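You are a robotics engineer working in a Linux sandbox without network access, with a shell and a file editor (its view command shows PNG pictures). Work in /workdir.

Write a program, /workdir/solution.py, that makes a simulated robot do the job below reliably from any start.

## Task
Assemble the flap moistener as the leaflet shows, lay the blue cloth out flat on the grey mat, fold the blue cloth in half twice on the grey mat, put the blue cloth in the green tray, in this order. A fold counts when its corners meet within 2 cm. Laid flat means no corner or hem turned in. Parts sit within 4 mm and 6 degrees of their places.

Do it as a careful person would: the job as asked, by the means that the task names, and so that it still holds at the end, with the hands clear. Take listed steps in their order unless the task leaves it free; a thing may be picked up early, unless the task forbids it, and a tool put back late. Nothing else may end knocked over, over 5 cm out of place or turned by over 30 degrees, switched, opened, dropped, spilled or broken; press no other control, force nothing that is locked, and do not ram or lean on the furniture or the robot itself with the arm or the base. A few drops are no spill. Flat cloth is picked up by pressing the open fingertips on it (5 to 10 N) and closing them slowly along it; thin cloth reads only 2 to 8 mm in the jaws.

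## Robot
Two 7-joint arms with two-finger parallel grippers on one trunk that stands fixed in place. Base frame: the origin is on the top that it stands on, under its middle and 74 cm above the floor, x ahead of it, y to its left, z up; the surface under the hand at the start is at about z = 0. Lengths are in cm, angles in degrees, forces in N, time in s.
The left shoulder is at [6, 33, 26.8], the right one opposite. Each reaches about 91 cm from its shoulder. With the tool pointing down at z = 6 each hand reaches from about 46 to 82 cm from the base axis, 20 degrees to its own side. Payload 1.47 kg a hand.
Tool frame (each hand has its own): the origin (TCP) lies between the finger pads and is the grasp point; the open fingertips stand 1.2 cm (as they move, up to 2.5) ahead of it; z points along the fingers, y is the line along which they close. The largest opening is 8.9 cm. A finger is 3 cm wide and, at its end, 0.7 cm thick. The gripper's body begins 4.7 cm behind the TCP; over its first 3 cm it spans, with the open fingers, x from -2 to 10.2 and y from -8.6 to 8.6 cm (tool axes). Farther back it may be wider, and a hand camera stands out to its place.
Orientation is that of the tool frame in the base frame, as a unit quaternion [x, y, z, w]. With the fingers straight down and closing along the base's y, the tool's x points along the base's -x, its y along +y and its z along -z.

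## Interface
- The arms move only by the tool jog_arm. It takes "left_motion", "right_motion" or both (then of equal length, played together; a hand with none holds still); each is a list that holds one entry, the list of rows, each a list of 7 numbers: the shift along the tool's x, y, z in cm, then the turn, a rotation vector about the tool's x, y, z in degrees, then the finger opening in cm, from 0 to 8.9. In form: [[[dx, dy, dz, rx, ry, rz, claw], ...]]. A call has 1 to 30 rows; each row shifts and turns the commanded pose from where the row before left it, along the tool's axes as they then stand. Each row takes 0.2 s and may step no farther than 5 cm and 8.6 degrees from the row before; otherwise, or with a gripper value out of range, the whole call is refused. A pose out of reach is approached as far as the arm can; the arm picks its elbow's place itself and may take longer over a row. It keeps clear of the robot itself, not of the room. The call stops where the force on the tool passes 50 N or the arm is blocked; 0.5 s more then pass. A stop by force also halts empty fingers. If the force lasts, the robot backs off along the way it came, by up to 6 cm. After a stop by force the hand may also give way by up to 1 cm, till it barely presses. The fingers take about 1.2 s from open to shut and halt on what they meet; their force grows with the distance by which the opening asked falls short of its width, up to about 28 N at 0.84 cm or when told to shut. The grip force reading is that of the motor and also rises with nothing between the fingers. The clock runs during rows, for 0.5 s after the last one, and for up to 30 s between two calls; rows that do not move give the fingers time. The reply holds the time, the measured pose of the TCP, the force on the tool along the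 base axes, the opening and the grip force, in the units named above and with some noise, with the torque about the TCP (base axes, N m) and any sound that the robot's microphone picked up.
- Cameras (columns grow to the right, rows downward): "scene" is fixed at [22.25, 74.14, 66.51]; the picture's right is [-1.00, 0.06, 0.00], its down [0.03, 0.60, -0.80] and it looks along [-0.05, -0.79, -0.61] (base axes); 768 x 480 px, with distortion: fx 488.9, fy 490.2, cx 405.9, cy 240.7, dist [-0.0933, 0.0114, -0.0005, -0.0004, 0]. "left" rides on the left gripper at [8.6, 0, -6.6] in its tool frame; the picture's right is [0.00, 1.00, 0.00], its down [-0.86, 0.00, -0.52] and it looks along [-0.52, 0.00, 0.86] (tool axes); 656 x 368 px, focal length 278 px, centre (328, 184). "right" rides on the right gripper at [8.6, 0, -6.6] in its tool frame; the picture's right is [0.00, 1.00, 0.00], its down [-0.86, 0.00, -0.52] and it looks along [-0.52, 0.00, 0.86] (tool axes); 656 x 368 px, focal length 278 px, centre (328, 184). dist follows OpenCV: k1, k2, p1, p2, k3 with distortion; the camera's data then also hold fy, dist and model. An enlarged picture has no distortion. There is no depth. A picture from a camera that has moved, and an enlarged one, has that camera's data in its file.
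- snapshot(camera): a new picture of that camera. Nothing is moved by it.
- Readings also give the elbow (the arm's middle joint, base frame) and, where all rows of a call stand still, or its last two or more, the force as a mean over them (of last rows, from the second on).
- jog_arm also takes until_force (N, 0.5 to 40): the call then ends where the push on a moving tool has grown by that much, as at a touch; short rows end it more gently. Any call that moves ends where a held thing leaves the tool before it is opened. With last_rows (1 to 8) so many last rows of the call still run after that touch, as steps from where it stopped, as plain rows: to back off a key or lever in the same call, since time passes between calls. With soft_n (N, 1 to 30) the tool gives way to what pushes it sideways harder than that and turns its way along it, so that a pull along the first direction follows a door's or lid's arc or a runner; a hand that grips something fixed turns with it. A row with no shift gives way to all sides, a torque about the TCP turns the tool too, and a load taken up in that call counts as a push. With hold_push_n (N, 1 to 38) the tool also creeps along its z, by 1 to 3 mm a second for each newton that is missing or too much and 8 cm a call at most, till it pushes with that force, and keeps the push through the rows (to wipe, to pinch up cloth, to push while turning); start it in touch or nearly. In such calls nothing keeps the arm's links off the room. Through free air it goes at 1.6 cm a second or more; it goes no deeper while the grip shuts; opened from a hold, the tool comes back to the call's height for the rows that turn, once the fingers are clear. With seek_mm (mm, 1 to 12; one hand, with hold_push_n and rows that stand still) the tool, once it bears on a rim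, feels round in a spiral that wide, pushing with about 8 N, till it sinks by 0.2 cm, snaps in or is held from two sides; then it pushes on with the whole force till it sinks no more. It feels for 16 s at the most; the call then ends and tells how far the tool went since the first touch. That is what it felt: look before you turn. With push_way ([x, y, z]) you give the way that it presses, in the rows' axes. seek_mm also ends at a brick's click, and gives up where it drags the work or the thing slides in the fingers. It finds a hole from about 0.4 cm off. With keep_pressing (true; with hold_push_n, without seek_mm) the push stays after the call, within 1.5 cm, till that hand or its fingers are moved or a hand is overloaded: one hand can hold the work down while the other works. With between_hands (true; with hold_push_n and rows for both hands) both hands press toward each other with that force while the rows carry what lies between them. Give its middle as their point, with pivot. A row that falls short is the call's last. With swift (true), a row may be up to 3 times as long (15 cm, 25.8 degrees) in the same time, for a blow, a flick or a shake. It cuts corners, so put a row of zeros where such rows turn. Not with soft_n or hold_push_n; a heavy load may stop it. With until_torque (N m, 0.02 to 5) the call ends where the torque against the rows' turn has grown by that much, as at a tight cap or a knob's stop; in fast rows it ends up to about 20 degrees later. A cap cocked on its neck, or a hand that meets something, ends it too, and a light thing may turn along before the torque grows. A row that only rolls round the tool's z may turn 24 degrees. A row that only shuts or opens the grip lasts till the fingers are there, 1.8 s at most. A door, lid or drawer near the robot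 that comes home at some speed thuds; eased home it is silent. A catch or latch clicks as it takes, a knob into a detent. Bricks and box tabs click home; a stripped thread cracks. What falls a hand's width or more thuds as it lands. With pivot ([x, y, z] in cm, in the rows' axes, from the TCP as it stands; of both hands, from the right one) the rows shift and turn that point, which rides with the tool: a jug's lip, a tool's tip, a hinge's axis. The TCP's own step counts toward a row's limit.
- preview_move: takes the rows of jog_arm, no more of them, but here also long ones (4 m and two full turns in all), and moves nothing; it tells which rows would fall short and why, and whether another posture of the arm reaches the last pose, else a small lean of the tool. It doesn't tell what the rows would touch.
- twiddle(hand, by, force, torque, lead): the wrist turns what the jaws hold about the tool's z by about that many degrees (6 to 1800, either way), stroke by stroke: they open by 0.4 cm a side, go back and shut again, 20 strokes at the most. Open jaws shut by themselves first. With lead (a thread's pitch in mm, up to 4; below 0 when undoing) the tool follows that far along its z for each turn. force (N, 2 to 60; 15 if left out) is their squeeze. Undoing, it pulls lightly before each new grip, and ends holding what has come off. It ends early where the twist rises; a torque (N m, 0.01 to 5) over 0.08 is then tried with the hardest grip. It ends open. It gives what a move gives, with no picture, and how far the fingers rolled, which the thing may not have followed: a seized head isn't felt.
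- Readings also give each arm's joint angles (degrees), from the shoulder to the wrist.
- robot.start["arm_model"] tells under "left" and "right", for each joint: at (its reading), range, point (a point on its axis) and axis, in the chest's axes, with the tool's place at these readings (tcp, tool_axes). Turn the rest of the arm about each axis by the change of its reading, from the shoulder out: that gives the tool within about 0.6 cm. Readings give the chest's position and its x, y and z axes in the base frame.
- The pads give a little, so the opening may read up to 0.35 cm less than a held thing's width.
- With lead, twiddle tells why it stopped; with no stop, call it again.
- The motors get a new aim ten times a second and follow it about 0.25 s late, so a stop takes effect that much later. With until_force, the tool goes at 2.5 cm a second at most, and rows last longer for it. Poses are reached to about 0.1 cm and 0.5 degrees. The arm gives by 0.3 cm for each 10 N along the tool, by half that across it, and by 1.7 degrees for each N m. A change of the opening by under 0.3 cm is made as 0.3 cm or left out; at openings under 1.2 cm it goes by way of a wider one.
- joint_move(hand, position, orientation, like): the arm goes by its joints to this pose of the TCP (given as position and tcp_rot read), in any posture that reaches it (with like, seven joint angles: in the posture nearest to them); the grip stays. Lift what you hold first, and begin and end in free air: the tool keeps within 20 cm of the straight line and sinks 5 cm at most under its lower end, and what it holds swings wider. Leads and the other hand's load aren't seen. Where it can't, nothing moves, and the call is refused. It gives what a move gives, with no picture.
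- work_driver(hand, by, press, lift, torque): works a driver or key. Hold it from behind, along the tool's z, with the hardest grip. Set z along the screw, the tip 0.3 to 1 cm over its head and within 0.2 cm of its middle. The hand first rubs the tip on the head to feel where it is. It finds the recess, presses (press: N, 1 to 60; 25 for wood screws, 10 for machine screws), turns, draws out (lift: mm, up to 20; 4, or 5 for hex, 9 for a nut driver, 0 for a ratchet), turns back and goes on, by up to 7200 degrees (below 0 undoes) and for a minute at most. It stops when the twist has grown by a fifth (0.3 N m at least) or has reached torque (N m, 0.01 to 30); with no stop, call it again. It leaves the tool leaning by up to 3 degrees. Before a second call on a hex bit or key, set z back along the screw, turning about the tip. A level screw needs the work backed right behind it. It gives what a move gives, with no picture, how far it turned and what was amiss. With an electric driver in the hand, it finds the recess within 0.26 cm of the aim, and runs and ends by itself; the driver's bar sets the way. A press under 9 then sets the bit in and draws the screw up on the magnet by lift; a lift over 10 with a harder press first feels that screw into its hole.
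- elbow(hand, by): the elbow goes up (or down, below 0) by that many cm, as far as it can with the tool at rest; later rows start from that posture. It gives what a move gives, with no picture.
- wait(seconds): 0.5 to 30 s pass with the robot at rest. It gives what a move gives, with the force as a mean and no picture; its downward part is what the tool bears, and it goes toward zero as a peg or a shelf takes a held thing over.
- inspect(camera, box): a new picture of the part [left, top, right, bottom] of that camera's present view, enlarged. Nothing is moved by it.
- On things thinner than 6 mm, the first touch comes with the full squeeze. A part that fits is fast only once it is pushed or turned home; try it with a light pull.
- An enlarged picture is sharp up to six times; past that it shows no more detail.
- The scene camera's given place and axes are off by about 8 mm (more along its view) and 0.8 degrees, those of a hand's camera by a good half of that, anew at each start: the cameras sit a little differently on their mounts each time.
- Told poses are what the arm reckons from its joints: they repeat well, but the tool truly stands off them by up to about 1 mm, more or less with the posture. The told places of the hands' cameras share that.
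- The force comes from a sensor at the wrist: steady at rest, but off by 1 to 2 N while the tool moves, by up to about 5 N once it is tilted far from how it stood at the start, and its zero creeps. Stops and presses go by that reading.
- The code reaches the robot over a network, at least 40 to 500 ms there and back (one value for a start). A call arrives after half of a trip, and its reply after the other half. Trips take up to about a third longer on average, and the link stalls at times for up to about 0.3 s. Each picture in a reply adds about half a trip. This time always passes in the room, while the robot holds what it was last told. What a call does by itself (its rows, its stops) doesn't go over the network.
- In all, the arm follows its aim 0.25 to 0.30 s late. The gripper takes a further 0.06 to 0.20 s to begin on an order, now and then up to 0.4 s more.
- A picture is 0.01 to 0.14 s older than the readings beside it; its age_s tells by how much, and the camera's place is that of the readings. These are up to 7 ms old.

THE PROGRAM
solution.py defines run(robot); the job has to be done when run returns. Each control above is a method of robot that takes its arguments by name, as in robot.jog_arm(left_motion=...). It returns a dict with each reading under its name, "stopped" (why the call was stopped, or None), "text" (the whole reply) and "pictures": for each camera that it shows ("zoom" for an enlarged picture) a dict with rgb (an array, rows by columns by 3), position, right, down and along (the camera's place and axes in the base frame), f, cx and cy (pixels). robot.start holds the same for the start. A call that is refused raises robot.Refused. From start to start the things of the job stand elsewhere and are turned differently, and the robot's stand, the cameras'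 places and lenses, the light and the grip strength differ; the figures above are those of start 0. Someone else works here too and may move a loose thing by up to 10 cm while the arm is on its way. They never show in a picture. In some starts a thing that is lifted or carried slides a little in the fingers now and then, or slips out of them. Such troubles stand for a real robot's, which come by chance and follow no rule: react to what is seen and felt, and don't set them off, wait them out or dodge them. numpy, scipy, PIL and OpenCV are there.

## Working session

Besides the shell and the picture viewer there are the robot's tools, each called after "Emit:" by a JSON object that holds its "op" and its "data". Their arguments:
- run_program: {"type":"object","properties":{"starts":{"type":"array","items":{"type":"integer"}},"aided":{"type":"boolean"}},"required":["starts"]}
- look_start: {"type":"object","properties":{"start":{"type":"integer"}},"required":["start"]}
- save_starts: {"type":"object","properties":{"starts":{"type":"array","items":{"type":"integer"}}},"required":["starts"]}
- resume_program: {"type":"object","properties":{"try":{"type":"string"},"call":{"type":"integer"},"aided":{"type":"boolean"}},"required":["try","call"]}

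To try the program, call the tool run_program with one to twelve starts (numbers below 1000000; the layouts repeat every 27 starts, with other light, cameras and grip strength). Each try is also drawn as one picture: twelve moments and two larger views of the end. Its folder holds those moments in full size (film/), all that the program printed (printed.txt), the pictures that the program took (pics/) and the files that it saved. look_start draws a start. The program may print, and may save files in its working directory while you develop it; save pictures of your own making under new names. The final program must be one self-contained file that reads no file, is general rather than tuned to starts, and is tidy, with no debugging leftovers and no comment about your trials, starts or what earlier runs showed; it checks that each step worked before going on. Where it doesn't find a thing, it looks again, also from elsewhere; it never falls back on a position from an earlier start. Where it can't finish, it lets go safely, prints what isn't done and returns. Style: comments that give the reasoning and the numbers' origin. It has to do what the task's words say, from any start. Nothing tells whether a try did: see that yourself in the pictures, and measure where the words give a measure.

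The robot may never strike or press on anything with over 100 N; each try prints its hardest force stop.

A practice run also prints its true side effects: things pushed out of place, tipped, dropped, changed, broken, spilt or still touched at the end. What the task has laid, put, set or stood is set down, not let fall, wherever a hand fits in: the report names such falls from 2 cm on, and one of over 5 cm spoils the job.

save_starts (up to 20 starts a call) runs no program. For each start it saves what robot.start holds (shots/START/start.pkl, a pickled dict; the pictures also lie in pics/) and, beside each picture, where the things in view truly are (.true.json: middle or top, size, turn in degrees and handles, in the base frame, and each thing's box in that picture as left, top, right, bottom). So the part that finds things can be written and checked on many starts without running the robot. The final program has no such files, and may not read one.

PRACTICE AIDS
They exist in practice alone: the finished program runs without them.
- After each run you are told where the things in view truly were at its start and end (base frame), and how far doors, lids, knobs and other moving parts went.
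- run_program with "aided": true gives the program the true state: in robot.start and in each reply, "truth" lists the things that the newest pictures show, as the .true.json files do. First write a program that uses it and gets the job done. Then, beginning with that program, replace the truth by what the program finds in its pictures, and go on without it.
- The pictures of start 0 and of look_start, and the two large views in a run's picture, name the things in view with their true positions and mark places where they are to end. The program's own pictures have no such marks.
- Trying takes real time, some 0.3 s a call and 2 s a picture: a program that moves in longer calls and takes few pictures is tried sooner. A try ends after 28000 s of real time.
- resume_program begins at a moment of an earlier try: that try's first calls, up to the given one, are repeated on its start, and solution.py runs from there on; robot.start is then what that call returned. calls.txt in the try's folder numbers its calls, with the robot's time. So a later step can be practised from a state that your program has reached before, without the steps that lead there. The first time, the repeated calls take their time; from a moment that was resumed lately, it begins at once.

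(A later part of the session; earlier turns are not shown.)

```bash
cd /workdir; grep -h "force on the tool passed\|passed 50\|blocked\|N;" runs/103_start{6,8}/spy.txt | sed -e 's/, /,/g' | cut -c1-330 | head -5; grep -n "stops so far" runs/103_start6/spy.txt | awk -F'stops so far' '{print $2}' | uniq -c; for s in 6 8; do awk -F'stops so far: ' '{k=$2; if(k!="" && k!=p){print prev2; print prev; print $0}; if(k!="")p=k; prev2=prev; prev=$0}' runs/103_start$s/spy.txt | sed -e 's/, /,/g' | cut -c1-300; done; grep "flat\|cure" runs/103_start8/log.txt | sed -n 1,18p | cut -c1-90; grep "plan_next\|slow\|take_up\|slide" runs/103_start2/log.txt | tail -8 | cut -c1-120; grep "make_room\| slide " runs/103_start{24,2,10}/log.txt | cut -c1-150 | head
```

```text
603 2869 1362.5 jog_arm {'hold_push_n': 9} R14 p[18.0,-11.28,2.95] f[1.4,-3.7,4.7] o1.69 q[50,-18,8,178,-53,11,-71] stops so far: 1,the hardest at 72 N stopped in row 9 (right hand): the force on the tool passed its limit at 72 N (the readings are from after the stop); the commanded pose is now the measured one
630 2980 1425.7 jog_arm {'hold_push_n': 9} R14 p[18.28,-11.03,2.94] f[-0.8,-0.6,5.2] o1.35 q[46,-18,13,178,-47,10,-76] stops so far: 2,the hardest at 72 N stopped in row 9 (right hand): the force on the tool passed its limit at 54 N (the readings are from after the stop); the commanded pose is now the measured one
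30 186 67.2 jog_arm {'hold_push_n': 3} R24 p[28.28,-43.61,3.58] f[-1.4,3.0,4.3] o0.0 q[-16,-18,-12,173,-7,24,-34] stops so far: 1,the hardest at 50 N stopped in row 17 (right hand): the force on the tool passed its limit at 50 N (the readings are from after the stop); the commanded pose is now the measured one
      1 : 1, the hardest at 72 N stopped in row 9 (right hand): the force on the tool passed its limit at 72 N (the readings are from after the stop); the commanded pose is now the measured one
     12 : 1, the hardest at 72 N
      1 : 1, the hardest at 72 N stopped in row 11 (right hand): the force on the tool changed by as much as was asked; the commanded pose now lies on the row's line, as far along as the tool got
      8 : 1, the hardest at 72 N
      1 : 1, the hardest at 72 N stopped in row 11 (left hand): the force on the tool changed by as much as was asked; the commanded pose now lies on the row's line, as far along as the tool got
      1 : 1, the hardest at 72 N stopped in row 10 (right hand): the force on the tool changed by as much as was asked; the commanded pose now lies on the row's line, as far along as the tool got
      1 : 2, the hardest at 72 N stopped in row 9 (right hand): the force on the tool passed its limit at 54 N (the readings are from after the stop); the commanded pose is now the measured one
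      8 : 2, the hardest at 72 N
601 2861 1359.9 jog_arm {'until_force': 3} R11 p[17.97,-11.88,2.86] f[-1.5,-0.9,3.9] o4.29 q[51,-19,8,179,-53,12,-71] stopped in row 10 (right hand): the force on the tool changed by as much as was asked; the commanded pose now lies on the row's line,as far along as the tool got
602 2862  snapshot {'camera': 'right'}
603 2869 1362.5 jog_arm {'hold_push_n': 9} R14 p[18.0,-11.28,2.95] f[1.4,-3.7,4.7] o1.69 q[50,-18,8,178,-53,11,-71] stops so far: 1,the hardest at 72 N stopped in row 9 (right hand): the force on the tool passed its limit at 72 N (the readings are from after the stop); the commanded pose is now the 
602 2862  snapshot {'camera': 'right'}
603 2869 1362.5 jog_arm {'hold_push_n': 9} R14 p[18.0,-11.28,2.95] f[1.4,-3.7,4.7] o1.69 q[50,-18,8,178,-53,11,-71] stops so far: 1,the hardest at 72 N stopped in row 9 (right hand): the force on the tool passed its limit at 72 N (the readings are from after the stop); the commanded pose is now the 
604 2887 1366.9 jog_arm {'hold_push_n': 9} L19 p[28.46,-9.94,2.59] f[2.3,-1.4,9.4] o0.29 q[41,28,21,115,-9,47,114] stops so far: 1,the hardest at 72 N
615 2927 1392.4 jog_arm {} R8 p[22.95,2.08,8.91] f[-0.7,0.6,0.1] o8.01 q[56,-1,8,145,0,36,-27] stops so far: 1,the hardest at 72 N
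616 2928 1393.4 jog_arm {} R2 p[22.9,2.2,4.49] f[-0.4,0.7,0.5] o8.01 q[55,5,8,146,-1,27,-25] stops so far: 1,the hardest at 72 N
617 2933 1396.2 jog_arm {'until_force': 3} R11 p[23.0,2.26,1.81] f[-0.5,0.5,1.6] o8.01 q[55,10,8,146,-3,22,-23] stops so far: 1,the hardest at 72 N stopped in row 11 (right hand): the force on the tool changed by as much as was asked; the commanded pose now lies on the row's line,as far along as the
616 2928 1393.4 jog_arm {} R2 p[22.9,2.2,4.49] f[-0.4,0.7,0.5] o8.01 q[55,5,8,146,-1,27,-25] stops so far: 1,the hardest at 72 N
617 2933 1396.2 jog_arm {'until_force': 3} R11 p[23.0,2.26,1.81] f[-0.5,0.5,1.6] o8.01 q[55,10,8,146,-3,22,-23] stops so far: 1,the hardest at 72 N stopped in row 11 (right hand): the force on the tool changed by as much as was asked; the commanded pose now lies on the row's line,as far along as the
618 2936 1397.4 jog_arm {'hold_push_n': 4} R3 p[23.01,2.57,1.78] f[-0.7,0.1,5.6] o8.03 q[56,11,7,145,-3,23,-18] stops so far: 1,the hardest at 72 N
625 2956 1416.8 jog_arm {} R6 p[17.5,-11.6,11.51] f[-0.7,0.0,0.2] o4.16 q[71,-44,3,175,-20,45,-95] stops so far: 1,the hardest at 72 N
626 2957 1418.0 jog_arm {} L3 p[30.19,-11.14,4.86] f[0.8,-0.1,0.7] o5.8 q[42,23,18,119,-10,40,116] R3 p[18.24,-11.71,5.2] f[-0.7,0.5,0.6] o4.16 q[60,-28,4,180,-35,20,-86] stops so far: 1,the hardest at 72 N
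627 2963 1420.8 jog_arm {'until_force': 3} L11 p[30.17,-11.19,2.3] f[0.2,0.0,2.1] o5.8 q[43,27,17,119,-12,37,117] stops so far: 1,the hardest at 72 N stopped in row 11 (left hand): the force on the tool changed by as much as was asked; the commanded pose now lies on the row's line,as far along as th
626 2957 1418.0 jog_arm {} L3 p[30.19,-11.14,4.86] f[0.8,-0.1,0.7] o5.8 q[42,23,18,119,-10,40,116] R3 p[18.24,-11.71,5.2] f[-0.7,0.5,0.6] o4.16 q[60,-28,4,180,-35,20,-86] stops so far: 1,the hardest at 72 N
627 2963 1420.8 jog_arm {'until_force': 3} L11 p[30.17,-11.19,2.3] f[0.2,0.0,2.1] o5.8 q[43,27,17,119,-12,37,117] stops so far: 1,the hardest at 72 N stopped in row 11 (left hand): the force on the tool changed by as much as was asked; the commanded pose now lies on the row's line,as far along as th
628 2970 1423.3 jog_arm {'until_force': 3} R11 p[18.28,-11.75,2.86] f[-2.4,0.1,6.0] o4.16 q[46,-19,14,179,-48,11,-76] stops so far: 1,the hardest at 72 N stopped in row 10 (right hand): the force on the tool changed by as much as was asked; the commanded pose now lies on the row's line,as far along 
628 2970 1423.3 jog_arm {'until_force': 3} R11 p[18.28,-11.75,2.86] f[-2.4,0.1,6.0] o4.16 q[46,-19,14,179,-48,11,-76] stops so far: 1,the hardest at 72 N stopped in row 10 (right hand): the force on the tool changed by as much as was asked; the commanded pose now lies on the row's line,as far along 
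629 2971  snapshot {'camera': 'right'}
630 2980 1425.7 jog_arm {'hold_push_n': 9} R14 p[18.28,-11.03,2.94] f[-0.8,-0.6,5.2] o1.35 q[46,-18,13,178,-47,10,-76] stops so far: 2,the hardest at 72 N stopped in row 9 (right hand): the force on the tool passed its limit at 54 N (the readings are from after the stop); the commanded pose is now t
629 2971  snapshot {'camera': 'right'}
630 2980 1425.7 jog_arm {'hold_push_n': 9} R14 p[18.28,-11.03,2.94] f[-0.8,-0.6,5.2] o1.35 q[46,-18,13,178,-47,10,-76] stops so far: 2,the hardest at 72 N stopped in row 9 (right hand): the force on the tool passed its limit at 54 N (the readings are from after the stop); the commanded pose is now t
631 2999 1430.1 jog_arm {'hold_push_n': 9} L19 p[28.44,-9.75,2.59] f[1.2,-0.4,10.4] o0.31 q[42,27,19,116,-8,46,114] stops so far: 2,the hardest at 72 N
28 177 61.2 jog_arm {} R1 p[26.85,-38.15,4.66] f[-0.2,0.5,0.5] o0.0 q[-10,-30,-5,179,-4,31,-25]
29 179 63.3 jog_arm {'until_force': 2.5} R7 p[26.88,-38.15,3.43] f[-0.5,0.7,1.0] o0.0 q[-10,-25,-5,179,-5,26,-25] stopped in row 7 (right hand): the force on the tool changed by as much as was asked; the commanded pose now lies on the row's line,as far along as the tool got
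30 186 67.2 jog_arm {'hold_push_n': 3} R24 p[28.28,-43.61,3.58] f[-1.4,3.0,4.3] o0.0 q[-16,-18,-12,173,-7,24,-34] stops so far: 1,the hardest at 50 N stopped in row 17 (right hand): the force on the tool passed its limit at 50 N (the readings are from after the stop); the commanded pose is now the m
29 179 63.3 jog_arm {'until_force': 2.5} R7 p[26.88,-38.15,3.43] f[-0.5,0.7,1.0] o0.0 q[-10,-25,-5,179,-5,26,-25] stopped in row 7 (right hand): the force on the tool changed by as much as was asked; the commanded pose now lies on the row's line,as far along as the tool got
30 186 67.2 jog_arm {'hold_push_n': 3} R24 p[28.28,-43.61,3.58] f[-1.4,3.0,4.3] o0.0 q[-16,-18,-12,173,-7,24,-34] stops so far: 1,the hardest at 50 N stopped in row 17 (right hand): the force on the tool passed its limit at 50 N (the readings are from after the stop); the commanded pose is now the m
31 188 68.0 jog_arm {} R1 p[28.1,-43.19,3.8] f[0.0,0.3,-0.1] o0.0 q[-16,-19,-11,174,-8,25,-34] stops so far: 1,the hardest at 50 N
43 222 92.2 jog_arm {} R8 p[28.33,-43.09,7.28] f[-0.2,0.4,-0.1] o0.0 q[-12,-29,-14,172,-12,37,-30] stops so far: 1,the hardest at 50 N
44 224 93.1 jog_arm {} R1 p[28.31,-43.13,4.44] f[-0.3,0.3,0.2] o0.0 q[-12,-21,-15,173,-12,28,-30] stops so far: 1,the hardest at 50 N
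45 226 95.0 jog_arm {'until_force': 2.5} R7 p[28.29,-43.12,3.42] f[-0.5,0.3,1.0] o0.0 q[-12,-18,-16,173,-12,24,-30] stops so far: 1,the hardest at 50 N stopped in row 6 (right hand): the force on the tool changed by as much as was asked; the commanded pose now lies on the row's line,as far along as 
44 224 93.1 jog_arm {} R1 p[28.31,-43.13,4.44] f[-0.3,0.3,0.2] o0.0 q[-12,-21,-15,173,-12,28,-30] stops so far: 1,the hardest at 50 N
45 226 95.0 jog_arm {'until_force': 2.5} R7 p[28.29,-43.12,3.42] f[-0.5,0.3,1.0] o0.0 q[-12,-18,-16,173,-12,24,-30] stops so far: 1,the hardest at 50 N stopped in row 6 (right hand): the force on the tool changed by as much as was asked; the commanded pose now lies on the row's line,as far along as 
46 230 97.5 jog_arm {'hold_push_n': 3} R9 p[29.09,-46.29,3.43] f[-1.4,5.4,2.5] o0.0 q[-13,-13,-20,169,-11,24,-36] stops so far: 1,the hardest at 50 N
74 285 137.3 jog_arm {} R1 p[28.22,-42.73,6.43] f[-0.3,0.3,-2.1] o5.6 q[-21,-27,-3,173,-1,34,52] stops so far: 1,the hardest at 50 N
75 287 138.2 jog_arm {} R1 p[28.3,-42.69,6.35] f[-0.4,0.3,-2.3] o5.6 q[-21,-26,-3,173,-1,33,53] stops so far: 1,the hardest at 50 N
76 290 140.7 jog_arm {'until_force': 5} R9 p[28.21,-42.69,5.32] f[-0.5,0.0,-1.8] o5.6 q[-21,-24,-2,174,-2,30,53] stops so far: 1,the hardest at 50 N stopped in row 9 (right hand): the force on the tool changed by as much as was asked; the commanded pose now lies on the row's line,as far along as the
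75 287 138.2 jog_arm {} R1 p[28.3,-42.69,6.35] f[-0.4,0.3,-2.3] o5.6 q[-21,-26,-3,173,-1,33,53] stops so far: 1,the hardest at 50 N
76 290 140.7 jog_arm {'until_force': 5} R9 p[28.21,-42.69,5.32] f[-0.5,0.0,-1.8] o5.6 q[-21,-24,-2,174,-2,30,53] stops so far: 1,the hardest at 50 N stopped in row 9 (right hand): the force on the tool changed by as much as was asked; the commanded pose now lies on the row's line,as far along as the
77 292 141.6 jog_arm {} R1 p[28.23,-42.69,5.34] f[-0.7,0.0,-1.9] o5.6 q[-21,-24,-2,174,-2,30,53] stops so far: 1,the hardest at 50 N
100 327 168.2 jog_arm {} R1 p[28.08,-42.71,9.87] f[-0.4,0.3,-0.2] o3.92 q[-10,-37,-16,172,-13,44,-29] stops so far: 1,the hardest at 50 N
101 337 174.9 jog_arm {'until_force': 5} R30 p[28.18,-42.79,5.39] f[-0.5,0.5,0.2] o3.92 q[-10,-26,-18,174,-14,30,-29] stops so far: 1,the hardest at 50 N
102 340 176.9 jog_arm {'until_force': 5} R6 p[28.16,-42.77,4.72] f[-0.8,0.5,0.6] o3.92 q[-10,-24,-19,174,-14,28,-29] stops so far: 1,the hardest at 50 N stopped in row 6 (right hand): the force on the tool changed by as much as was asked; the commanded pose now lies on the row's line,as far along as
101 337 174.9 jog_arm {'until_force': 5} R30 p[28.18,-42.79,5.39] f[-0.5,0.5,0.2] o3.92 q[-10,-26,-18,174,-14,30,-29] stops so far: 1,the hardest at 50 N
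102 340 176.9 jog_arm {'until_force': 5} R6 p[28.16,-42.77,4.72] f[-0.8,0.5,0.6] o3.92 q[-10,-24,-19,174,-14,28,-29] stops so far: 1,the hardest at 50 N stopped in row 6 (right hand): the force on the tool changed by as much as was asked; the commanded pose now lies on the row's line,as far along as
103 341 177.8 jog_arm {} R1 p[28.16,-42.77,4.72] f[-0.7,0.5,0.4] o3.92 q[-10,-24,-19,174,-14,28,-29] stops so far: 1,the hardest at 50 N
158 537 290.5 jog_arm {} L13 p[15.46,-19.47,12.12] f[-0.4,0.2,0.2] o2.96 q[62,21,14,107,9,54,128] stops so far: 1,the hardest at 50 N
159 542 292.6 jog_arm {} L3 p[14.66,-19.83,5.22] f[-0.2,0.2,-0.1] o2.96 q[67,23,11,120,4,28,133] stops so far: 1,the hardest at 50 N
160 550 295.3 jog_arm {'until_force': 3} L11 p[14.67,-19.91,2.87] f[-0.2,0.3,0.7] o2.96 q[68,26,11,120,3,25,133] stops so far: 1,the hardest at 50 N stopped in row 10 (left hand): the force on the tool changed by as much as was asked; the commanded pose now lies on the row's line,as far along as the
160 550 295.3 jog_arm {'until_force': 3} L11 p[14.67,-19.91,2.87] f[-0.2,0.3,0.7] o2.96 q[68,26,11,120,3,25,133] stops so far: 1,the hardest at 50 N stopped in row 10 (left hand): the force on the tool changed by as much as was asked; the commanded pose now lies on the row's line,as far along as the
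161 551  snapshot {'camera': 'left'}
162 563 298.4 jog_arm {'hold_push_n': 9} L11 p[13.42,-19.5,2.82] f[1.6,-0.7,7.9] o0.24 q[69,25,11,122,3,23,134] stops so far: 1,the hardest at 50 N
170 627 321.6 jog_arm {} R26 p[29.42,-17.95,11.4] f[-1.1,0.7,0.5] o2.96 q[-19,-46,56,160,44,58,-13] stops so far: 1,the hardest at 50 N
171 630 323.0 jog_arm {} L3 p[26.73,17.11,4.62] f[-0.4,0.2,0.2] o3.0 q[55,-18,-21,170,-14,28,39] R3 p[29.54,-17.96,4.88] f[-0.8,1.1,0.0] o2.96 q[-27,-32,71,163,50,40,-15] stops so far: 1,the hardest at 50 N
172 637 325.4 jog_arm {'until_force': 3} L11 p[26.73,17.06,2.65] f[-0.5,0.4,0.9] o3.0 q[56,-12,-22,170,-13,22,37] stops so far: 1,the hardest at 50 N stopped in row 8 (left hand): the force on the tool changed by as much as was asked; the commanded pose now lies on the row's line,as far along as the
171 630 323.0 jog_arm {} L3 p[26.73,17.11,4.62] f[-0.4,0.2,0.2] o3.0 q[55,-18,-21,170,-14,28,39] R3 p[29.54,-17.96,4.88] f[-0.8,1.1,0.0] o2.96 q[-27,-32,71,163,50,40,-15] stops so far: 1,the hardest at 50 N
172 637 325.4 jog_arm {'until_force': 3} L11 p[26.73,17.06,2.65] f[-0.5,0.4,0.9] o3.0 q[56,-12,-22,170,-13,22,37] stops so far: 1,the hardest at 50 N stopped in row 8 (left hand): the force on the tool changed by as much as was asked; the commanded pose now lies on the row's line,as far along as the
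173 644 327.9 jog_arm {'until_force': 3} R11 p[29.55,-17.94,2.66] f[-0.2,0.5,2.1] o2.96 q[-31,-21,75,164,45,29,-11] stops so far: 1,the hardest at 50 N stopped in row 10 (right hand): the force on the tool changed by as much as was asked; the commanded pose now lies on the row's line,as far along as
173 644 327.9 jog_arm {'until_force': 3} R11 p[29.55,-17.94,2.66] f[-0.2,0.5,2.1] o2.96 q[-31,-21,75,164,45,29,-11] stops so far: 1,the hardest at 50 N stopped in row 10 (right hand): the force on the tool changed by as much as was asked; the commanded pose now lies on the row's line,as far along as
174 645  snapshot {'camera': 'right'}
175 656 331.1 jog_arm {'hold_push_n': 9} L11 p[26.7,15.48,2.6] f[-0.6,3.9,13.9] o0.28 q[58,-10,-21,168,-10,21,39] stops so far: 1,the hardest at 50 N
184 700 344.4 jog_arm {} L3 p[11.24,10.6,28.2] f[-0.5,0.1,-0.1] o0.32 q[74,-46,-7,145,7,86,-21] R3 p[10.56,-20.2,28.11] f[-0.7,0.9,0.2] o0.24 q[17,-83,20,153,21,108,-63] stops so far: 1,the hardest at 50 N
185 702 345.4 elbow {'by': 25} L0 p[11.25,10.62,28.2] f[-0.3,0.1,-0.1] o0.32 q[74,-46,-8,145,7,86,-21] left hand out of reach,approached as far as the arm can: row 1 stops so far: 1,the hardest at 50 N
< truncated lines 77-277 >
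...much as 
516 2304 1091.7 elbow {'by': 25} L0 p[23.71,36.77,32.87] f[-1.3,-1.2,0.1] o0.28 q[28,-80,0,155,-27,96,68] left hand out of reach,approached as far as the arm can: row 1 stops so far: 1,the hardest at 50 N
517 2328 1097.8 jog_arm {} L23 p[45.44,14.6,7.23] f[-0.6,-0.2,-0.1] o0.24 q[17,7,11,138,-27,33,132] R23 p[27.4,-3.28,6.97] f[-0.2,1.0,0.8] o0.08 q[25,-2,29,149,2,33,43] stops so far: 1,the hardest at 50 N
518 2334 1098.8 elbow {'by': 25} L0 p[45.45,14.6,7.23] f[-0.4,-0.3,0.2] o0.24 q[17,7,11,138,-27,33,132] left hand out of reach,approached as far as the arm can: row 1 stops so far: 1,the hardest at 50 N
519 2339 1100.1 jog_arm {} L3 p[47.33,12.85,3.11] f[-0.5,-0.2,-0.4] o0.24 q[16,15,7,140,-31,14,144] R3 p[29.57,-5.37,3.07] f[-0.4,1.3,1.0] o0.0 q[22,4,26,150,-5,25,53] stops so far: 1,the hardest at 50 N stopped in row 3 (right hand): the held thing left the tool; the commanded pose is now the measu
518 2334 1098.8 elbow {'by': 25} L0 p[45.45,14.6,7.23] f[-0.4,-0.3,0.2] o0.24 q[17,7,11,138,-27,33,132] left hand out of reach,approached as far as the arm can: row 1 stops so far: 1,the hardest at 50 N
519 2339 1100.1 jog_arm {} L3 p[47.33,12.85,3.11] f[-0.5,-0.2,-0.4] o0.24 q[16,15,7,140,-31,14,144] R3 p[29.57,-5.37,3.07] f[-0.4,1.3,1.0] o0.0 q[22,4,26,150,-5,25,53] stops so far: 1,the hardest at 50 N stopped in row 3 (right hand): the held thing left the tool; the commanded pose is now the measu
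520 2342 1101.1 elbow {'by': 25} L0 p[47.34,12.86,3.13] f[-0.5,0.0,-0.2] o0.24 q[16,14,7,140,-31,14,144] left hand out of reach,approached as far as the arm can: row 1 stops so far: 1,the hardest at 50 N
535 2374 1131.4 jog_arm {} R19 p[16.13,15.76,9.4] f[-0.4,1.0,0.6] o1.28 q[47,18,31,120,-13,44,2] stops so far: 1,the hardest at 50 N
536 2376 1132.5 jog_arm {} R2 p[16.27,15.83,5.01] f[-0.4,0.6,0.8] o1.28 q[47,24,30,121,-14,38,1] stops so far: 1,the hardest at 50 N
537 2380 1135.3 jog_arm {'until_force': 3} R12 p[16.22,15.82,2.68] f[-0.3,1.4,1.7] o1.28 q[49,27,28,121,-17,35,3] stops so far: 1,the hardest at 50 N stopped in row 11 (right hand): the force on the tool changed by as much as was asked; the commanded pose now lies on the row's line,as far along as t
536 2376 1132.5 jog_arm {} R2 p[16.27,15.83,5.01] f[-0.4,0.6,0.8] o1.28 q[47,24,30,121,-14,38,1] stops so far: 1,the hardest at 50 N
537 2380 1135.3 jog_arm {'until_force': 3} R12 p[16.22,15.82,2.68] f[-0.3,1.4,1.7] o1.28 q[49,27,28,121,-17,35,3] stops so far: 1,the hardest at 50 N stopped in row 11 (right hand): the force on the tool changed by as much as was asked; the commanded pose now lies on the row's line,as far along as t
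538 2394 1141.4 jog_arm {'hold_push_n': 4} R27 p[14.03,15.99,2.34] f[-0.6,1.7,3.5] o5.44 q[54,26,26,122,-21,35,10] stops so far: 1,the hardest at 50 N
541 2402 1150.1 jog_arm {} L10 p[44.48,13.99,9.44] f[-0.3,0.1,-0.3] o1.24 q[41,4,-15,135,2,39,-69] stops so far: 1,the hardest at 50 N
542 2403 1151.2 jog_arm {} L2 p[44.37,14.01,5.0] f[-0.5,-0.1,-0.3] o1.24 q[41,9,-14,139,2,28,-69] stops so far: 1,the hardest at 50 N
543 2407 1154.0 jog_arm {'until_force': 3} L12 p[44.42,14.0,2.69] f[-0.5,0.0,0.2] o1.24 q[40,13,-12,140,4,24,-70] stops so far: 1,the hardest at 50 N stopped in row 11 (left hand): the force on the tool changed by as much as was asked; the commanded pose now lies on the row's line,as far along as th
542 2403 1151.2 jog_arm {} L2 p[44.37,14.01,5.0] f[-0.5,-0.1,-0.3] o1.24 q[41,9,-14,139,2,28,-69] stops so far: 1,the hardest at 50 N
543 2407 1154.0 jog_arm {'until_force': 3} L12 p[44.42,14.0,2.69] f[-0.5,0.0,0.2] o1.24 q[40,13,-12,140,4,24,-70] stops so far: 1,the hardest at 50 N stopped in row 11 (left hand): the force on the tool changed by as much as was asked; the commanded pose now lies on the row's line,as far along as th
544 2423 1160.1 jog_arm {'hold_push_n': 4} L27 p[46.72,13.81,2.34] f[-0.9,0.0,3.5] o5.44 q[36,18,-11,132,7,30,-74] stops so far: 1,the hardest at 50 N
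552 2485 1198.7 jog_arm {} L11 p[28.91,11.04,8.35] f[-0.6,0.2,-0.4] o8.04 q[46,-13,-3,158,0,35,-65] stops so far: 1,the hardest at 50 N
553 2486 1200.0 jog_arm {} L2 p[28.84,10.96,3.87] f[-0.4,-0.1,-0.3] o8.04 q[46,-4,-3,159,0,24,-65] stops so far: 1,the hardest at 50 N
554 2491 1202.6 jog_arm {'until_force': 3} L12 p[28.92,10.94,1.68] f[-0.6,0.4,0.9] o8.04 q[46,0,-2,160,0,19,-65] stops so far: 1,the hardest at 50 N stopped in row 10 (left hand): the force on the tool changed by as much as was asked; the commanded pose now lies on the row's line,as far along as the
553 2486 1200.0 jog_arm {} L2 p[28.84,10.96,3.87] f[-0.4,-0.1,-0.3] o8.04 q[46,-4,-3,159,0,24,-65] stops so far: 1,the hardest at 50 N
554 2491 1202.6 jog_arm {'until_force': 3} L12 p[28.92,10.94,1.68] f[-0.6,0.4,0.9] o8.04 q[46,0,-2,160,0,19,-65] stops so far: 1,the hardest at 50 N stopped in row 10 (left hand): the force on the tool changed by as much as was asked; the commanded pose now lies on the row's line,as far along as the
555 2508 1209.3 jog_arm {'hold_push_n': 4} L30 p[19.66,-16.62,1.67] f[-0.3,1.3,4.1] o8.04 q[67,27,7,118,-5,34,-26] stops so far: 1,the hardest at 50 N
560 2524 1221.0 jog_arm {} L24 p[17.6,-15.58,8.33] f[-0.6,-0.3,0.0] o7.96 q[67,17,8,120,-3,42,129] stops so far: 1,the hardest at 50 N
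561 2525 1222.1 jog_arm {} L2 p[17.5,-15.58,3.93] f[-0.4,-0.3,-0.1] o7.96 q[68,22,8,121,-4,36,130] stops so far: 1,the hardest at 50 N
562 2529 1224.8 jog_arm {'until_force': 3} L12 p[17.58,-15.6,1.73] f[-0.6,-0.3,0.8] o7.96 q[68,25,7,121,-5,33,130] stops so far: 1,the hardest at 50 N stopped in row 10 (left hand): the force on the tool changed by as much as was asked; the commanded pose now lies on the row's line,as far along as t
561 2525 1222.1 jog_arm {} L2 p[17.5,-15.58,3.93] f[-0.4,-0.3,-0.1] o7.96 q[68,22,8,121,-4,36,130] stops so far: 1,the hardest at 50 N
562 2529 1224.8 jog_arm {'until_force': 3} L12 p[17.58,-15.6,1.73] f[-0.6,-0.3,0.8] o7.96 q[68,25,7,121,-5,33,130] stops so far: 1,the hardest at 50 N stopped in row 10 (left hand): the force on the tool changed by as much as was asked; the commanded pose now lies on the row's line,as far along as t
563 2533 1226.1 jog_arm {'hold_push_n': 4} L3 p[17.26,-16.27,1.7] f[0.4,1.2,4.2] o8.0 q[70,26,6,120,-5,33,134] stops so far: 1,the hardest at 50 N
569 2547 1238.7 jog_arm {} L15 p[6.32,-12.67,9.64] f[-0.7,0.5,-0.3] o1.32 q[66,5,20,138,17,28,-19] stops so far: 1,the hardest at 50 N
570 2548 1239.8 jog_arm {} L2 p[6.01,-13.19,4.78] f[-0.5,-0.2,-0.2] o1.32 q[76,16,12,130,0,33,-1] stops so far: 1,the hardest at 50 N
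571 2553 1242.3 jog_arm {'until_force': 3} L11 p[6.06,-13.2,2.72] f[-0.4,-0.2,0.7] o1.32 q[76,19,12,130,-1,30,-1] stops so far: 1,the hardest at 50 N stopped in row 9 (left hand): the force on the tool changed by as much as was asked; the commanded pose now lies on the row's line,as far along as the
570 2548 1239.8 jog_arm {} L2 p[6.01,-13.19,4.78] f[-0.5,-0.2,-0.2] o1.32 q[76,16,12,130,0,33,-1] stops so far: 1,the hardest at 50 N
571 2553 1242.3 jog_arm {'until_force': 3} L11 p[6.06,-13.2,2.72] f[-0.4,-0.2,0.7] o1.32 q[76,19,12,130,-1,30,-1] stops so far: 1,the hardest at 50 N stopped in row 9 (left hand): the force on the tool changed by as much as was asked; the commanded pose now lies on the row's line,as far along as the
572 2570 1248.3 jog_arm {'hold_push_n': 4} L27 p[3.85,-13.16,2.27] f[-0.3,0.5,3.3] o5.4 q[82,20,9,129,-8,31,8] stops so far: 1,the hardest at 50 N
579 2589 1268.2 jog_arm {} R20 p[29.32,-21.92,11.39] f[-0.5,1.4,1.2] o3.96 q[-21,-49,51,164,43,59,38] stops so far: 1,the hardest at 50 N
580 2591 1269.9 jog_arm {} L3 p[12.11,-4.33,5.05] f[0.1,-0.1,0.1] o3.96 q[54,13,21,132,6,52,25] R3 p[29.24,-21.96,4.87] f[-0.8,1.2,0.9] o3.96 q[-22,-30,59,168,45,37,40] stops so far: 1,the hardest at 50 N
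581 2595 1272.5 jog_arm {'until_force': 3} L11 p[12.14,-4.34,2.87] f[-0.1,-0.1,1.0] o4.0 q[54,17,21,132,5,48,26] stops so far: 1,the hardest at 50 N stopped in row 10 (left hand): the force on the tool changed by as much as was asked; the commanded pose now lies on the row's line,as far along as the
580 2591 1269.9 jog_arm {} L3 p[12.11,-4.33,5.05] f[0.1,-0.1,0.1] o3.96 q[54,13,21,132,6,52,25] R3 p[29.24,-21.96,4.87] f[-0.8,1.2,0.9] o3.96 q[-22,-30,59,168,45,37,40] stops so far: 1,the hardest at 50 N
581 2595 1272.5 jog_arm {'until_force': 3} L11 p[12.14,-4.34,2.87] f[-0.1,-0.1,1.0] o4.0 q[54,17,21,132,5,48,26] stops so far: 1,the hardest at 50 N stopped in row 10 (left hand): the force on the tool changed by as much as was asked; the commanded pose now lies on the row's line,as far along as the
582 2602 1275.3 jog_arm {'until_force': 3} R12 p[29.31,-21.88,2.6] f[-1.0,1.0,2.7] o3.96 q[-20,-18,56,169,37,25,46] stops so far: 1,the hardest at 50 N stopped in row 11 (right hand): the force on the tool changed by as much as was asked; the commanded pose now lies on the row's line,as far along as
582 2602 1275.3 jog_arm {'until_force': 3} R12 p[29.31,-21.88,2.6] f[-1.0,1.0,2.7] o3.96 q[-20,-18,56,169,37,25,46] stops so far: 1,the hardest at 50 N stopped in row 11 (right hand): the force on the tool changed by as much as was asked; the commanded pose now lies on the row's line,as far along as
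583 2603  snapshot {'camera': 'right'}
584 2617 1281.2 jog_arm {'hold_push_n': 9} L14 p[12.18,-4.38,2.82] f[1.2,2.3,10.0] o0.4 q[54,17,21,132,4,48,26] stops so far: 1,the hardest at 50 N
594 2710 1323.2 jog_arm {} R16 p[18.91,-12.18,8.14] f[-0.6,1.0,0.7] o7.96 q[28,-35,36,170,30,44,-26] stops so far: 1,the hardest at 50 N
595 2711 1324.3 jog_arm {} R2 p[18.88,-12.12,3.64] f[-0.7,0.7,0.9] o7.96 q[26,-22,41,172,31,28,-26] stops so far: 1,the hardest at 50 N
596 2715 1326.8 jog_arm {'until_force': 3} R12 p[18.92,-12.06,1.79] f[-0.7,1.2,2.2] o7.96 q[23,-15,43,172,30,21,-25] stops so far: 1,the hardest at 50 N stopped in row 9 (right hand): the force on the tool changed by as much as was asked; the commanded pose now lies on the row's line,as far along as
595 2711 1324.3 jog_arm {} R2 p[18.88,-12.12,3.64] f[-0.7,0.7,0.9] o7.96 q[26,-22,41,172,31,28,-26] stops so far: 1,the hardest at 50 N
596 2715 1326.8 jog_arm {'until_force': 3} R12 p[18.92,-12.06,1.79] f[-0.7,1.2,2.2] o7.96 q[23,-15,43,172,30,21,-25] stops so far: 1,the hardest at 50 N stopped in row 9 (right hand): the force on the tool changed by as much as was asked; the commanded pose now lies on the row's line,as far along as
597 2725 1329.9 jog_arm {'hold_push_n': 4} R11 p[21.83,-6.28,1.78] f[-1.0,0.4,4.5] o8.0 q[0,-1,59,161,5,19,36] stops so far: 1,the hardest at 50 N
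605 2744 1348.7 jog_arm {} R19 p[26.76,7.44,11.66] f[-0.3,1.2,1.0] o4.24 q[15,17,44,119,2,57,52] stops so far: 1,the hardest at 50 N
606 2746 1350.8 jog_arm {} L3 p[14.59,7.13,4.32] f[-0.7,0.1,-0.2] o5.8 q[32,-20,48,168,31,27,98] R3 p[26.0,7.45,5.37] f[-0.8,1.0,0.8] o4.24 q[21,26,39,119,-4,52,58] stops so far: 1,the hardest at 50 N
607 2751 1353.2 jog_arm {'until_force': 3} L11 p[14.59,7.08,2.32] f[-0.9,0.1,1.6] o5.8 q[28,-13,51,169,28,20,100] stops so far: 1,the hardest at 50 N stopped in row 9 (left hand): the force on the tool changed by as much as was asked; the commanded pose now lies on the row's line,as far along as the
606 2746 1350.8 jog_arm {} L3 p[14.59,7.13,4.32] f[-0.7,0.1,-0.2] o5.8 q[32,-20,48,168,31,27,98] R3 p[26.0,7.45,5.37] f[-0.8,1.0,0.8] o4.24 q[21,26,39,119,-4,52,58] stops so far: 1,the hardest at 50 N
607 2751 1353.2 jog_arm {'until_force': 3} L11 p[14.59,7.08,2.32] f[-0.9,0.1,1.6] o5.8 q[28,-13,51,169,28,20,100] stops so far: 1,the hardest at 50 N stopped in row 9 (left hand): the force on the tool changed by as much as was asked; the commanded pose now lies on the row's line,as far along as the
608 2760 1356.0 jog_arm {'until_force': 3} R11 p[25.97,7.51,2.84] f[-0.5,1.2,2.0] o4.24 q[22,29,37,120,-6,49,58] stops so far: 1,the hardest at 50 N stopped in row 11 (right hand): the force on the tool changed by as much as was asked; the commanded pose now lies on the row's line,as far along as th
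608 2760 1356.0 jog_arm {'until_force': 3} R11 p[25.97,7.51,2.84] f[-0.5,1.2,2.0] o4.24 q[22,29,37,120,-6,49,58] stops so far: 1,the hardest at 50 N stopped in row 11 (right hand): the force on the tool changed by as much as was asked; the commanded pose now lies on the row's line,as far along as th
609 2761  snapshot {'camera': 'right'}
610 2776 1360.4 jog_arm {'hold_push_n': 9} R14 p[26.08,6.27,2.93] f[-1.3,6.8,10.1] o1.08 q[25,29,35,118,-8,54,62] stops so far: 1,the hardest at 50 N
631 2864 1406.2 jog_arm {} L11 p[18.17,-18.27,11.55] f[-0.4,-0.4,-0.3] o3.24 q[57,19,20,112,-8,49,38] stops so far: 1,the hardest at 50 N
632 2865 1407.5 jog_arm {} L3 p[18.11,-18.23,5.01] f[-0.7,0.0,-0.4] o3.24 q[58,26,18,114,-12,40,41] stops so far: 1,the hardest at 50 N
633 2873 1410.3 jog_arm {'until_force': 3} L12 p[18.11,-18.34,2.88] f[-0.4,-0.2,1.5] o3.24 q[61,29,16,114,-12,37,41] stops so far: 1,the hardest at 50 N stopped in row 10 (left hand): the force on the tool changed by as much as was asked; the commanded pose now lies on the row's line,as far along as
633 2873 1410.3 jog_arm {'until_force': 3} L12 p[18.11,-18.34,2.88] f[-0.4,-0.2,1.5] o3.24 q[61,29,16,114,-12,37,41] stops so far: 1,the hardest at 50 N stopped in row 10 (left hand): the force on the tool changed by as much as was asked; the commanded pose now lies on the row's line,as far along as
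634 2874  snapshot {'camera': 'left'}
635 2893 1413.5 jog_arm {'hold_push_n': 9} L11 p[19.1,-17.53,2.83] f[-2.1,-1.7,9.1] o0.44 q[59,28,16,116,-12,36,39] stops so far: 1,the hardest at 50 N
  ## flat 1:pleat 1.2/1.3/1.1 3:pleat 1.1/1.0/0.8
256 cure [30. -7.] cut 1.1 True 
267 cure [31. 33.] cut 1.2 True 
  ## flat 3:pleat 1.6/1.2/0.1
276 cure [30. -7.] cut 1.6 True 
  ## flat 3:pleat 1.6/1.5/0.1
  ## flat 3:pleat 1.6/1.5/0.1
322 cure [ 30. -10.] cut 1.6 True 
  ## flat 3:pleat 1.1/1.1/0.1
332 cure [ 30. -10.] cut 1.1 True 
  ## flat 3:pleat 1.2/1.2/0.1
342 cure [ 30. -10.] cut 1.2 True 
  ## flat 3:pleat 1.1/1.2/0.1
  ## flat 3:pleat 1.5/1.5/0.1
  ## flat 1:pleat 1.7/1.1/0.1
539 cure [10. 16.] cut 1.7 True 
545 cure [50. 14.] cut 1.0 True 
  ## flat
536 plan_next -0.23 
547 take_up 0.20 0.32 
575 plan_next -2.50 
575 site slow (55s)
581 slide [30. 31.] -> [16.  4.] by 9 
585 plan_next -1.20 
585 site slow (11s)
592 take_up 0.27 
runs/103_start24/log.txt:30 slide foot (array([ 23.39, -11.54]), array([-1.9 , -0.05])) True 
runs/103_start24/log.txt:32 make_room  
runs/103_start24/log.txt:254 slide [40. 22.] -> [30. 23.] by 3 
runs/103_start2/log.txt:36 slide foot (array([30.23, -6.21]), array([ 1.86, -0.4 ])) True 
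runs/103_start2/log.txt:38 make_room  
runs/103_start2/log.txt:260 slide [42. 28.] -> [30. 28.] by -0 
runs/103_start2/log.txt:491 slide [42. 25.] -> [30. 26.] by -2 
runs/103_start2/log.txt:499 slide [31. 26.] -> [43. 27.] by 0 
runs/103_start2/log.txt:507 slide [43. 27.] -> [30. 28.] by 0 
runs/103_start2/log.txt:532 slide [34. 28.] -> [32. 22.] by 178 
```

```bash
cd /workdir; f(){ echo "== $1 @$2"; awk -v a=$(($2-$3)) -v b=$2 '$1>=a && $1<=b' runs/103_start$1/spy.txt | sed -e 's/jog_arm//' -e 's/, /,/g' -e 's/ q\[[^]]*\]//g' -e 's/the commanded pose.*//' -e 's/stops so far.*//' | cut -c1-200; }; f 2 596 6; f 8 297 2; f 8 519 2; f 12 324 2;  f 14 384 2; cd dev; python3 kview.py 5 300 103_start8:621 103_start14:337 103_start6:316 103_start2:583,601 103_start19:329,458 103_start20:433 103_start10:269 103_start24:314 2>&1 | tail -3
```

```text
== 2 @596
590 3008  snapshot {'camera': 'right'}
591 3025 1469.7  {'hold_push_n': 9} R15 p[16.99,-0.43,2.67] f[0.6,-1.0,10.9] o0.32 
592 3033 1470.9  {} R2 p[16.4,-0.36,3.49] f[-0.1,0.7,0.3] o0.27 
593 3069 1477.7  {} R30 p[26.04,-33.56,6.66] f[0.7,0.6,-0.7] o0.27 
594 3084 1480.0  {} R8 p[24.93,-44.41,3.64] f[-0.2,2.9,1.9] o0.27 
595 3090 1481.5  {} R1 p[24.91,-44.4,3.67] f[0.0,0.7,-0.4] o2.96 
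596 3094 1483.0  {} R1 p[25.91,-44.36,7.51] f[0.5,0.9,-0.2] o3.76 
== 8 @297
295 1186 592.0  {'hold_push_n': 9} R11 p[30.45,-3.37,2.58] f[-0.2,-1.3,9.9] o0.28 
296 1189 593.1 elbow {'by': 25} L0 p[14.58,13.15,2.73] f[-2.6,-0.1,8.7] o0.2 left hand out of reach,approached as far as the arm can: row 1 
297 1193 594.3  {} L4 p[15.13,12.9,9.99] f[-0.3,-0.2,0.6] o0.08 R4 p[30.11,-3.26,9.73] f[-0.4,1.4,0.4] o0.28 
== 8 @519
517 2328 1097.8  {} L23 p[45.44,14.6,7.23] f[-0.6,-0.2,-0.1] o0.24 R23 p[27.4,-3.28,6.97] f[-0.2,1.0,0.8] o0.08 
518 2334 1098.8 elbow {'by': 25} L0 p[45.45,14.6,7.23] f[-0.4,-0.3,0.2] o0.24 left hand out of reach,approached as far as the arm can: row 1 
519 2339 1100.1  {} L3 p[47.33,12.85,3.11] f[-0.5,-0.2,-0.4] o0.24 R3 p[29.57,-5.37,3.07] f[-0.4,1.3,1.0] o0.0 
== 12 @324
322 1461  snapshot {'camera': 'right'}
323 1473 718.3  {'hold_push_n': 9} R11 p[29.29,-2.93,2.79] f[0.4,-1.8,11.0] o0.21
324 1478 719.7  {} R30 p[29.06,-2.91,11.9] f[-0.6,0.6,-0.3] o0.0 stopped in row 3 (right hand): the held thing left the tool; 
== 14 @384
382 1737 790.1  {'hold_push_n': 9} L14 p[29.44,15.66,2.72] f[-2.3,-1.9,11.1] o0.13
383 1749 792.9  {'hold_push_n': 9} R11 p[44.18,5.86,2.62] f[2.8,1.6,7.7] o0.28
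384 1756 794.2  {} L15 p[28.1,14.82,13.4] f[0.1,-1.0,0.8] o0.0 R15 p[43.13,5.78,13.11] f[0.5,0.8,-0.7] o0.28 stopped in row 4 (left hand): the held thing left the tool; 
```

View /workdir/view/a.png

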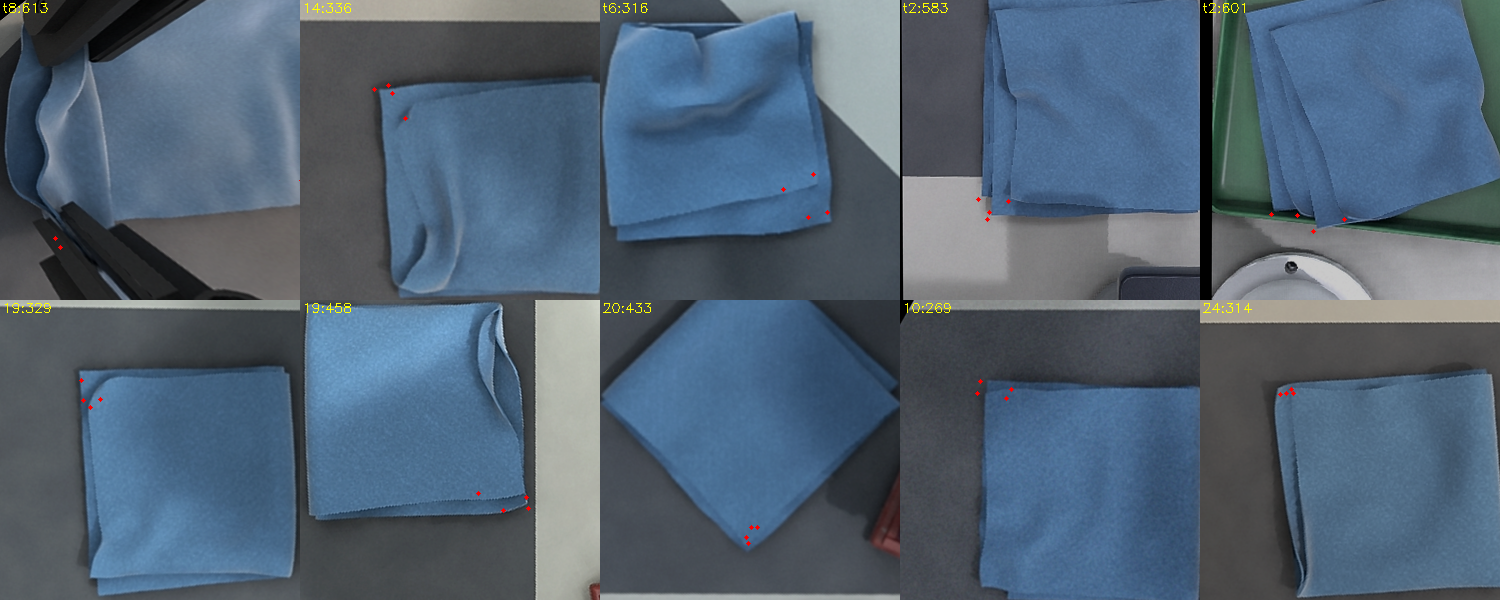

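```bash
cd /workdir; grep -h "take_up" runs/103_start{1,5,10}/log.txt | tr '\n' ';'; echo; sed -n 1,100p src/g_pair.py; sed -n 1,58p src/c_robot.py
```

```text
363 take_up 0.33 0.21 ;394 take_up 0.36 ;298 take_up 0.29 0.16 ;323 take_up 0.40 ;252 take_up 0.33 0.25 ;277 take_up 0.45 ;
# ---------------------------------------------------------------------------------------------
# Fitting the arms to ways of the fingertips
# ---------------------------------------------------------------------------------------------

LEANS = [(0, 0), *itertools.product((14, 28), range(0, 360, 45))]      # (size, heading)
LEAST_ROOM = 0.3         # no pose with less clearance is used
NO_WAY = (-99.0, None)


def tip_pose(tip, side, opening, lean=(0.0, 0.0)):
    """(position, axes, opening) with the fingertips at `tip` and the wrist leaning by `lean`.

    The height is that of their lowest edge: a pad is 3 cm wide and 0.7 cm thick.
    """
    r = from_rotvec([-lean[1], lean[0], 0.0]) @ hand_down(side)
    rise = 1.5 * abs(r[2, 0]) + (opening / 2 + 0.7) * abs(r[2, 1])
    return np.asarray(tip, float) + UP * rise - r[:, 2] * tip_lead(opening), r, opening


class Spot:
    """Where a hand's fingertips are to be, with the heading of its camera and its opening."""

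    def __init__(self, xy, z, side, opening=0.0, lean=(0.0, 0.0), stiff=False):
        self.tip, self.side, self.opening, self.lean = at(xy, z), side, opening, lean
        self.stiff = stiff

    def key(self):
        return tuple(round(10 * float(v)) for v in (*self.tip, self.side % 360, self.opening, *self.lean))

    def leans(self):
        """(cost, size, heading) of the further leans that it allows.

        Leaning does most harm where the cloth is taken up or laid down. On the top, both
        fingertips have to touch, so there the hand may only rock along the pads.
        """
        rocks = [(rock, self.side) for rock in (0, 10, -10, 20, -20)]
        dear = np.interp(self.tip[2], (0, 2.5, 8), (15, 20, 50))
        return ((abs(size) / dear, size, toward) for size, toward in (
            LEANS[:1] if self.stiff else LEANS if self.tip[2] > 0 else rocks))

    def pose(self, lean):
        """A pad that leans touches the top with its edge, so that edge goes to the place."""
        shift = at(unit(lean), 0) * -0.8 * (self.tip[2] <= 0)
        return tip_pose(self.tip + shift, self.side, self.opening, lean + self.lean)


class Planner:
    """Fits one or two arms to a row of stations {arm: Spot}, leaning the hands only if need be."""

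    def __init__(self, rig):
        self.rig, self.known, self.state = rig, {}, 0.0

    def refresh(self):
        """Forget what is known if the tray has been moved or an arm has halted since."""
        state = np.r_[self.rig.obstacles["tray"].centre, [len(a.halts) for a in self.rig.arms.values()]]
        if np.abs(state - self.state).max() > 0.8:
            self.known, self.state = {}, state

    def option(self, arm, spot, lean):
        """(clearance, pose, posture) of one arm, were the other out of its way."""
        rig, pose = self.rig, spot.pose(lean)
        q = arm.posture(pose[0], pose[1])
        room = rig.clearance(arm, q, spot.opening, (), rig.posts[rig.other(arm)])
        return (room, pose, q) if room > LEAST_ROOM else None

    def fit(self, arm, spot, floor, other=None):
        """(score, pose, posture) of the least leaning option that has room."""
        best, known = (-99.0, None, None), self.known.setdefault((arm.name, spot.key()), {})
        for cost, size, toward in spot.leans():
            if max(best[0], floor) >= 2.0 - cost:
                break
            if (size, toward) not in known:
                known[size, toward] = self.option(arm, spot, size * way(toward))
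            if known[size, toward] is None:
                continue
            room, pose, q = known[size, toward]
            score = 2.0 - cost - max(abs(q[6]) - 125, 0) / 30
            if other is not None and score > max(best[0], floor):
                room = min(room, gap(self.rig.bulk(arm, q, spot.opening), other) - 1.0)
            if room > LEAST_ROOM and score + min(room - 2.0, 0) > best[0]:
                best = (score + min(room - 2.0, 0), pose, q)
        return best

    def plan(self, stations, floor=-1.0):
        """(score, poses): the least clearance, less a little for leaning; NO_WAY under `floor`."""
        def bulk(arm):
            return self.rig.bulk(arm, fits[arm][2], station[arm].opening)

        least, poses, before = 2.0, [], {}
        for station in stations:
            fits = {arm: self.fit(arm, spot, floor) for arm, spot in station.items()}
            if min(fit[0] for fit in fits.values()) < floor:
                return NO_WAY
            if len(fits) == 2 and gap(*map(bulk, fits)) < 3:
                for arm in list(fits) * 2:
                    fits[arm] = max(self.fit(arm, station[arm], floor, bulk(self.rig.other(arm))),
                                    (-98.0, *fits[arm][1:]), key=lambda fit: fit[0])
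            least = min(least, *(fit[0] for fit in fits.values()))
            # The wrist cannot roll through its stop between two stations.
            if least < floor or any(abs(fits[arm][2][6] - before[arm][2][6]) > 130 for arm in before):
# The robot's guard stops an arm this much sooner before these links of the other (preview_move).
GUARD_MARGINS = np.array([2.0, 1.4, 1.4, 0, 0, 0, 0])
FAR_SWUNG = 65.0         # an elbow that the robot has swung farther is raised before a long way
AMPLE_ROOM = 4.0         # more clearance than this is worth nothing


class Rig:
    """Both arms, with what is known of the things round them."""

    def __init__(self, robot):
        self.robot = robot
        self.arms = {name: Arm(name, robot.start) for name in HANDS}
        self.obstacles = {"wall": Wall((200, 0), (1, 0))}      # far off, until it has been found
        # Each arm's base, which stays where it is in any posture.
        self.trunks = {arm: self.bulk(arm)[:arm.first[2]] for arm in self.arms.values()}
        # With the shoulder and the upper arm, which stand about upright when it is parked.
        self.posts = {arm: np.vstack([trunk, beads(arm.shoulder, arm.shoulder + 24 * UP, 8.0)])
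                      for arm, trunk in self.trunks.items()}

    def other(self, arm):
        return self.arms["left" if arm.name == "right" else "right"]

    # ---- clearance ----

    def clearance(self, arm, q, opening, skip=(), other=None, load=()):
        """The least gap of the arm in posture q to the room, the mast, itself and `other`.

        `other` holds the other arm's spheres and `load` those of held things, in tool axes.
        Gaps to the robot count 1 cm less, as its own guard keeps about that margin. The elbow
        needs more room at the wall: the robot swings it aside, most of all when it is fully bent.
        """
        if q is None:
            return -99.0
        own, first = arm.spheres(q, opening, load), arm.first
        moving, hand = own[first[2]:], own[first[7]:]
        body = hand[:BODY_SPHERES]
        least = min(AMPLE_ROOM, gap(moving, MAST) - 1.0, gap(hand, own[:first[4]]) - 1.0,
                    gap(own[first[6]:first[7]], own[:first[3]]),
                    (body[:, 2] - body[:, 3]).min() + 1.0,
                    self.elbow_room(arm, own) - 2.0 - max(q[3] - 160, 0) / 2)
        if other is not None:
            least = min(least, gap(moving, other) - 1.0)
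        if len(arm.halts) > 1:
            # One halt may be chance. After two, plans keep 5 cm or 30 degrees away from the pose.
            p, r = arm.pose(q)
            if sum(dist(p, there) < 5 and np.vdot(r, axes) > 2.7 for there, axes in arm.halts[-10:]) > 1:
                least = min(least, 0.0)
        things = [thing for name, thing in self.obstacles.items() if name not in skip]
        spans = cdist(np.reshape([thing.centre for thing in things], (-1, 3)), moving[:, :3])
        for thing, span in zip(things, (spans - moving[:, 3]).min(axis=1)):
            if span - thing.radius < least:
                least = min(least, (thing.distance(moving[:, :3]) - moving[:, 3]).min())
        return float(least)

    def elbow_room(self, arm, own):
        """How far the upper arm and the forearm, among an arm's spheres, are from the wall."""
        elbow = own[arm.first[2]:arm.first[5]]
        return (self.obstacles["wall"].distance(elbow[:, :3]) - elbow[:, 3]).min()
```

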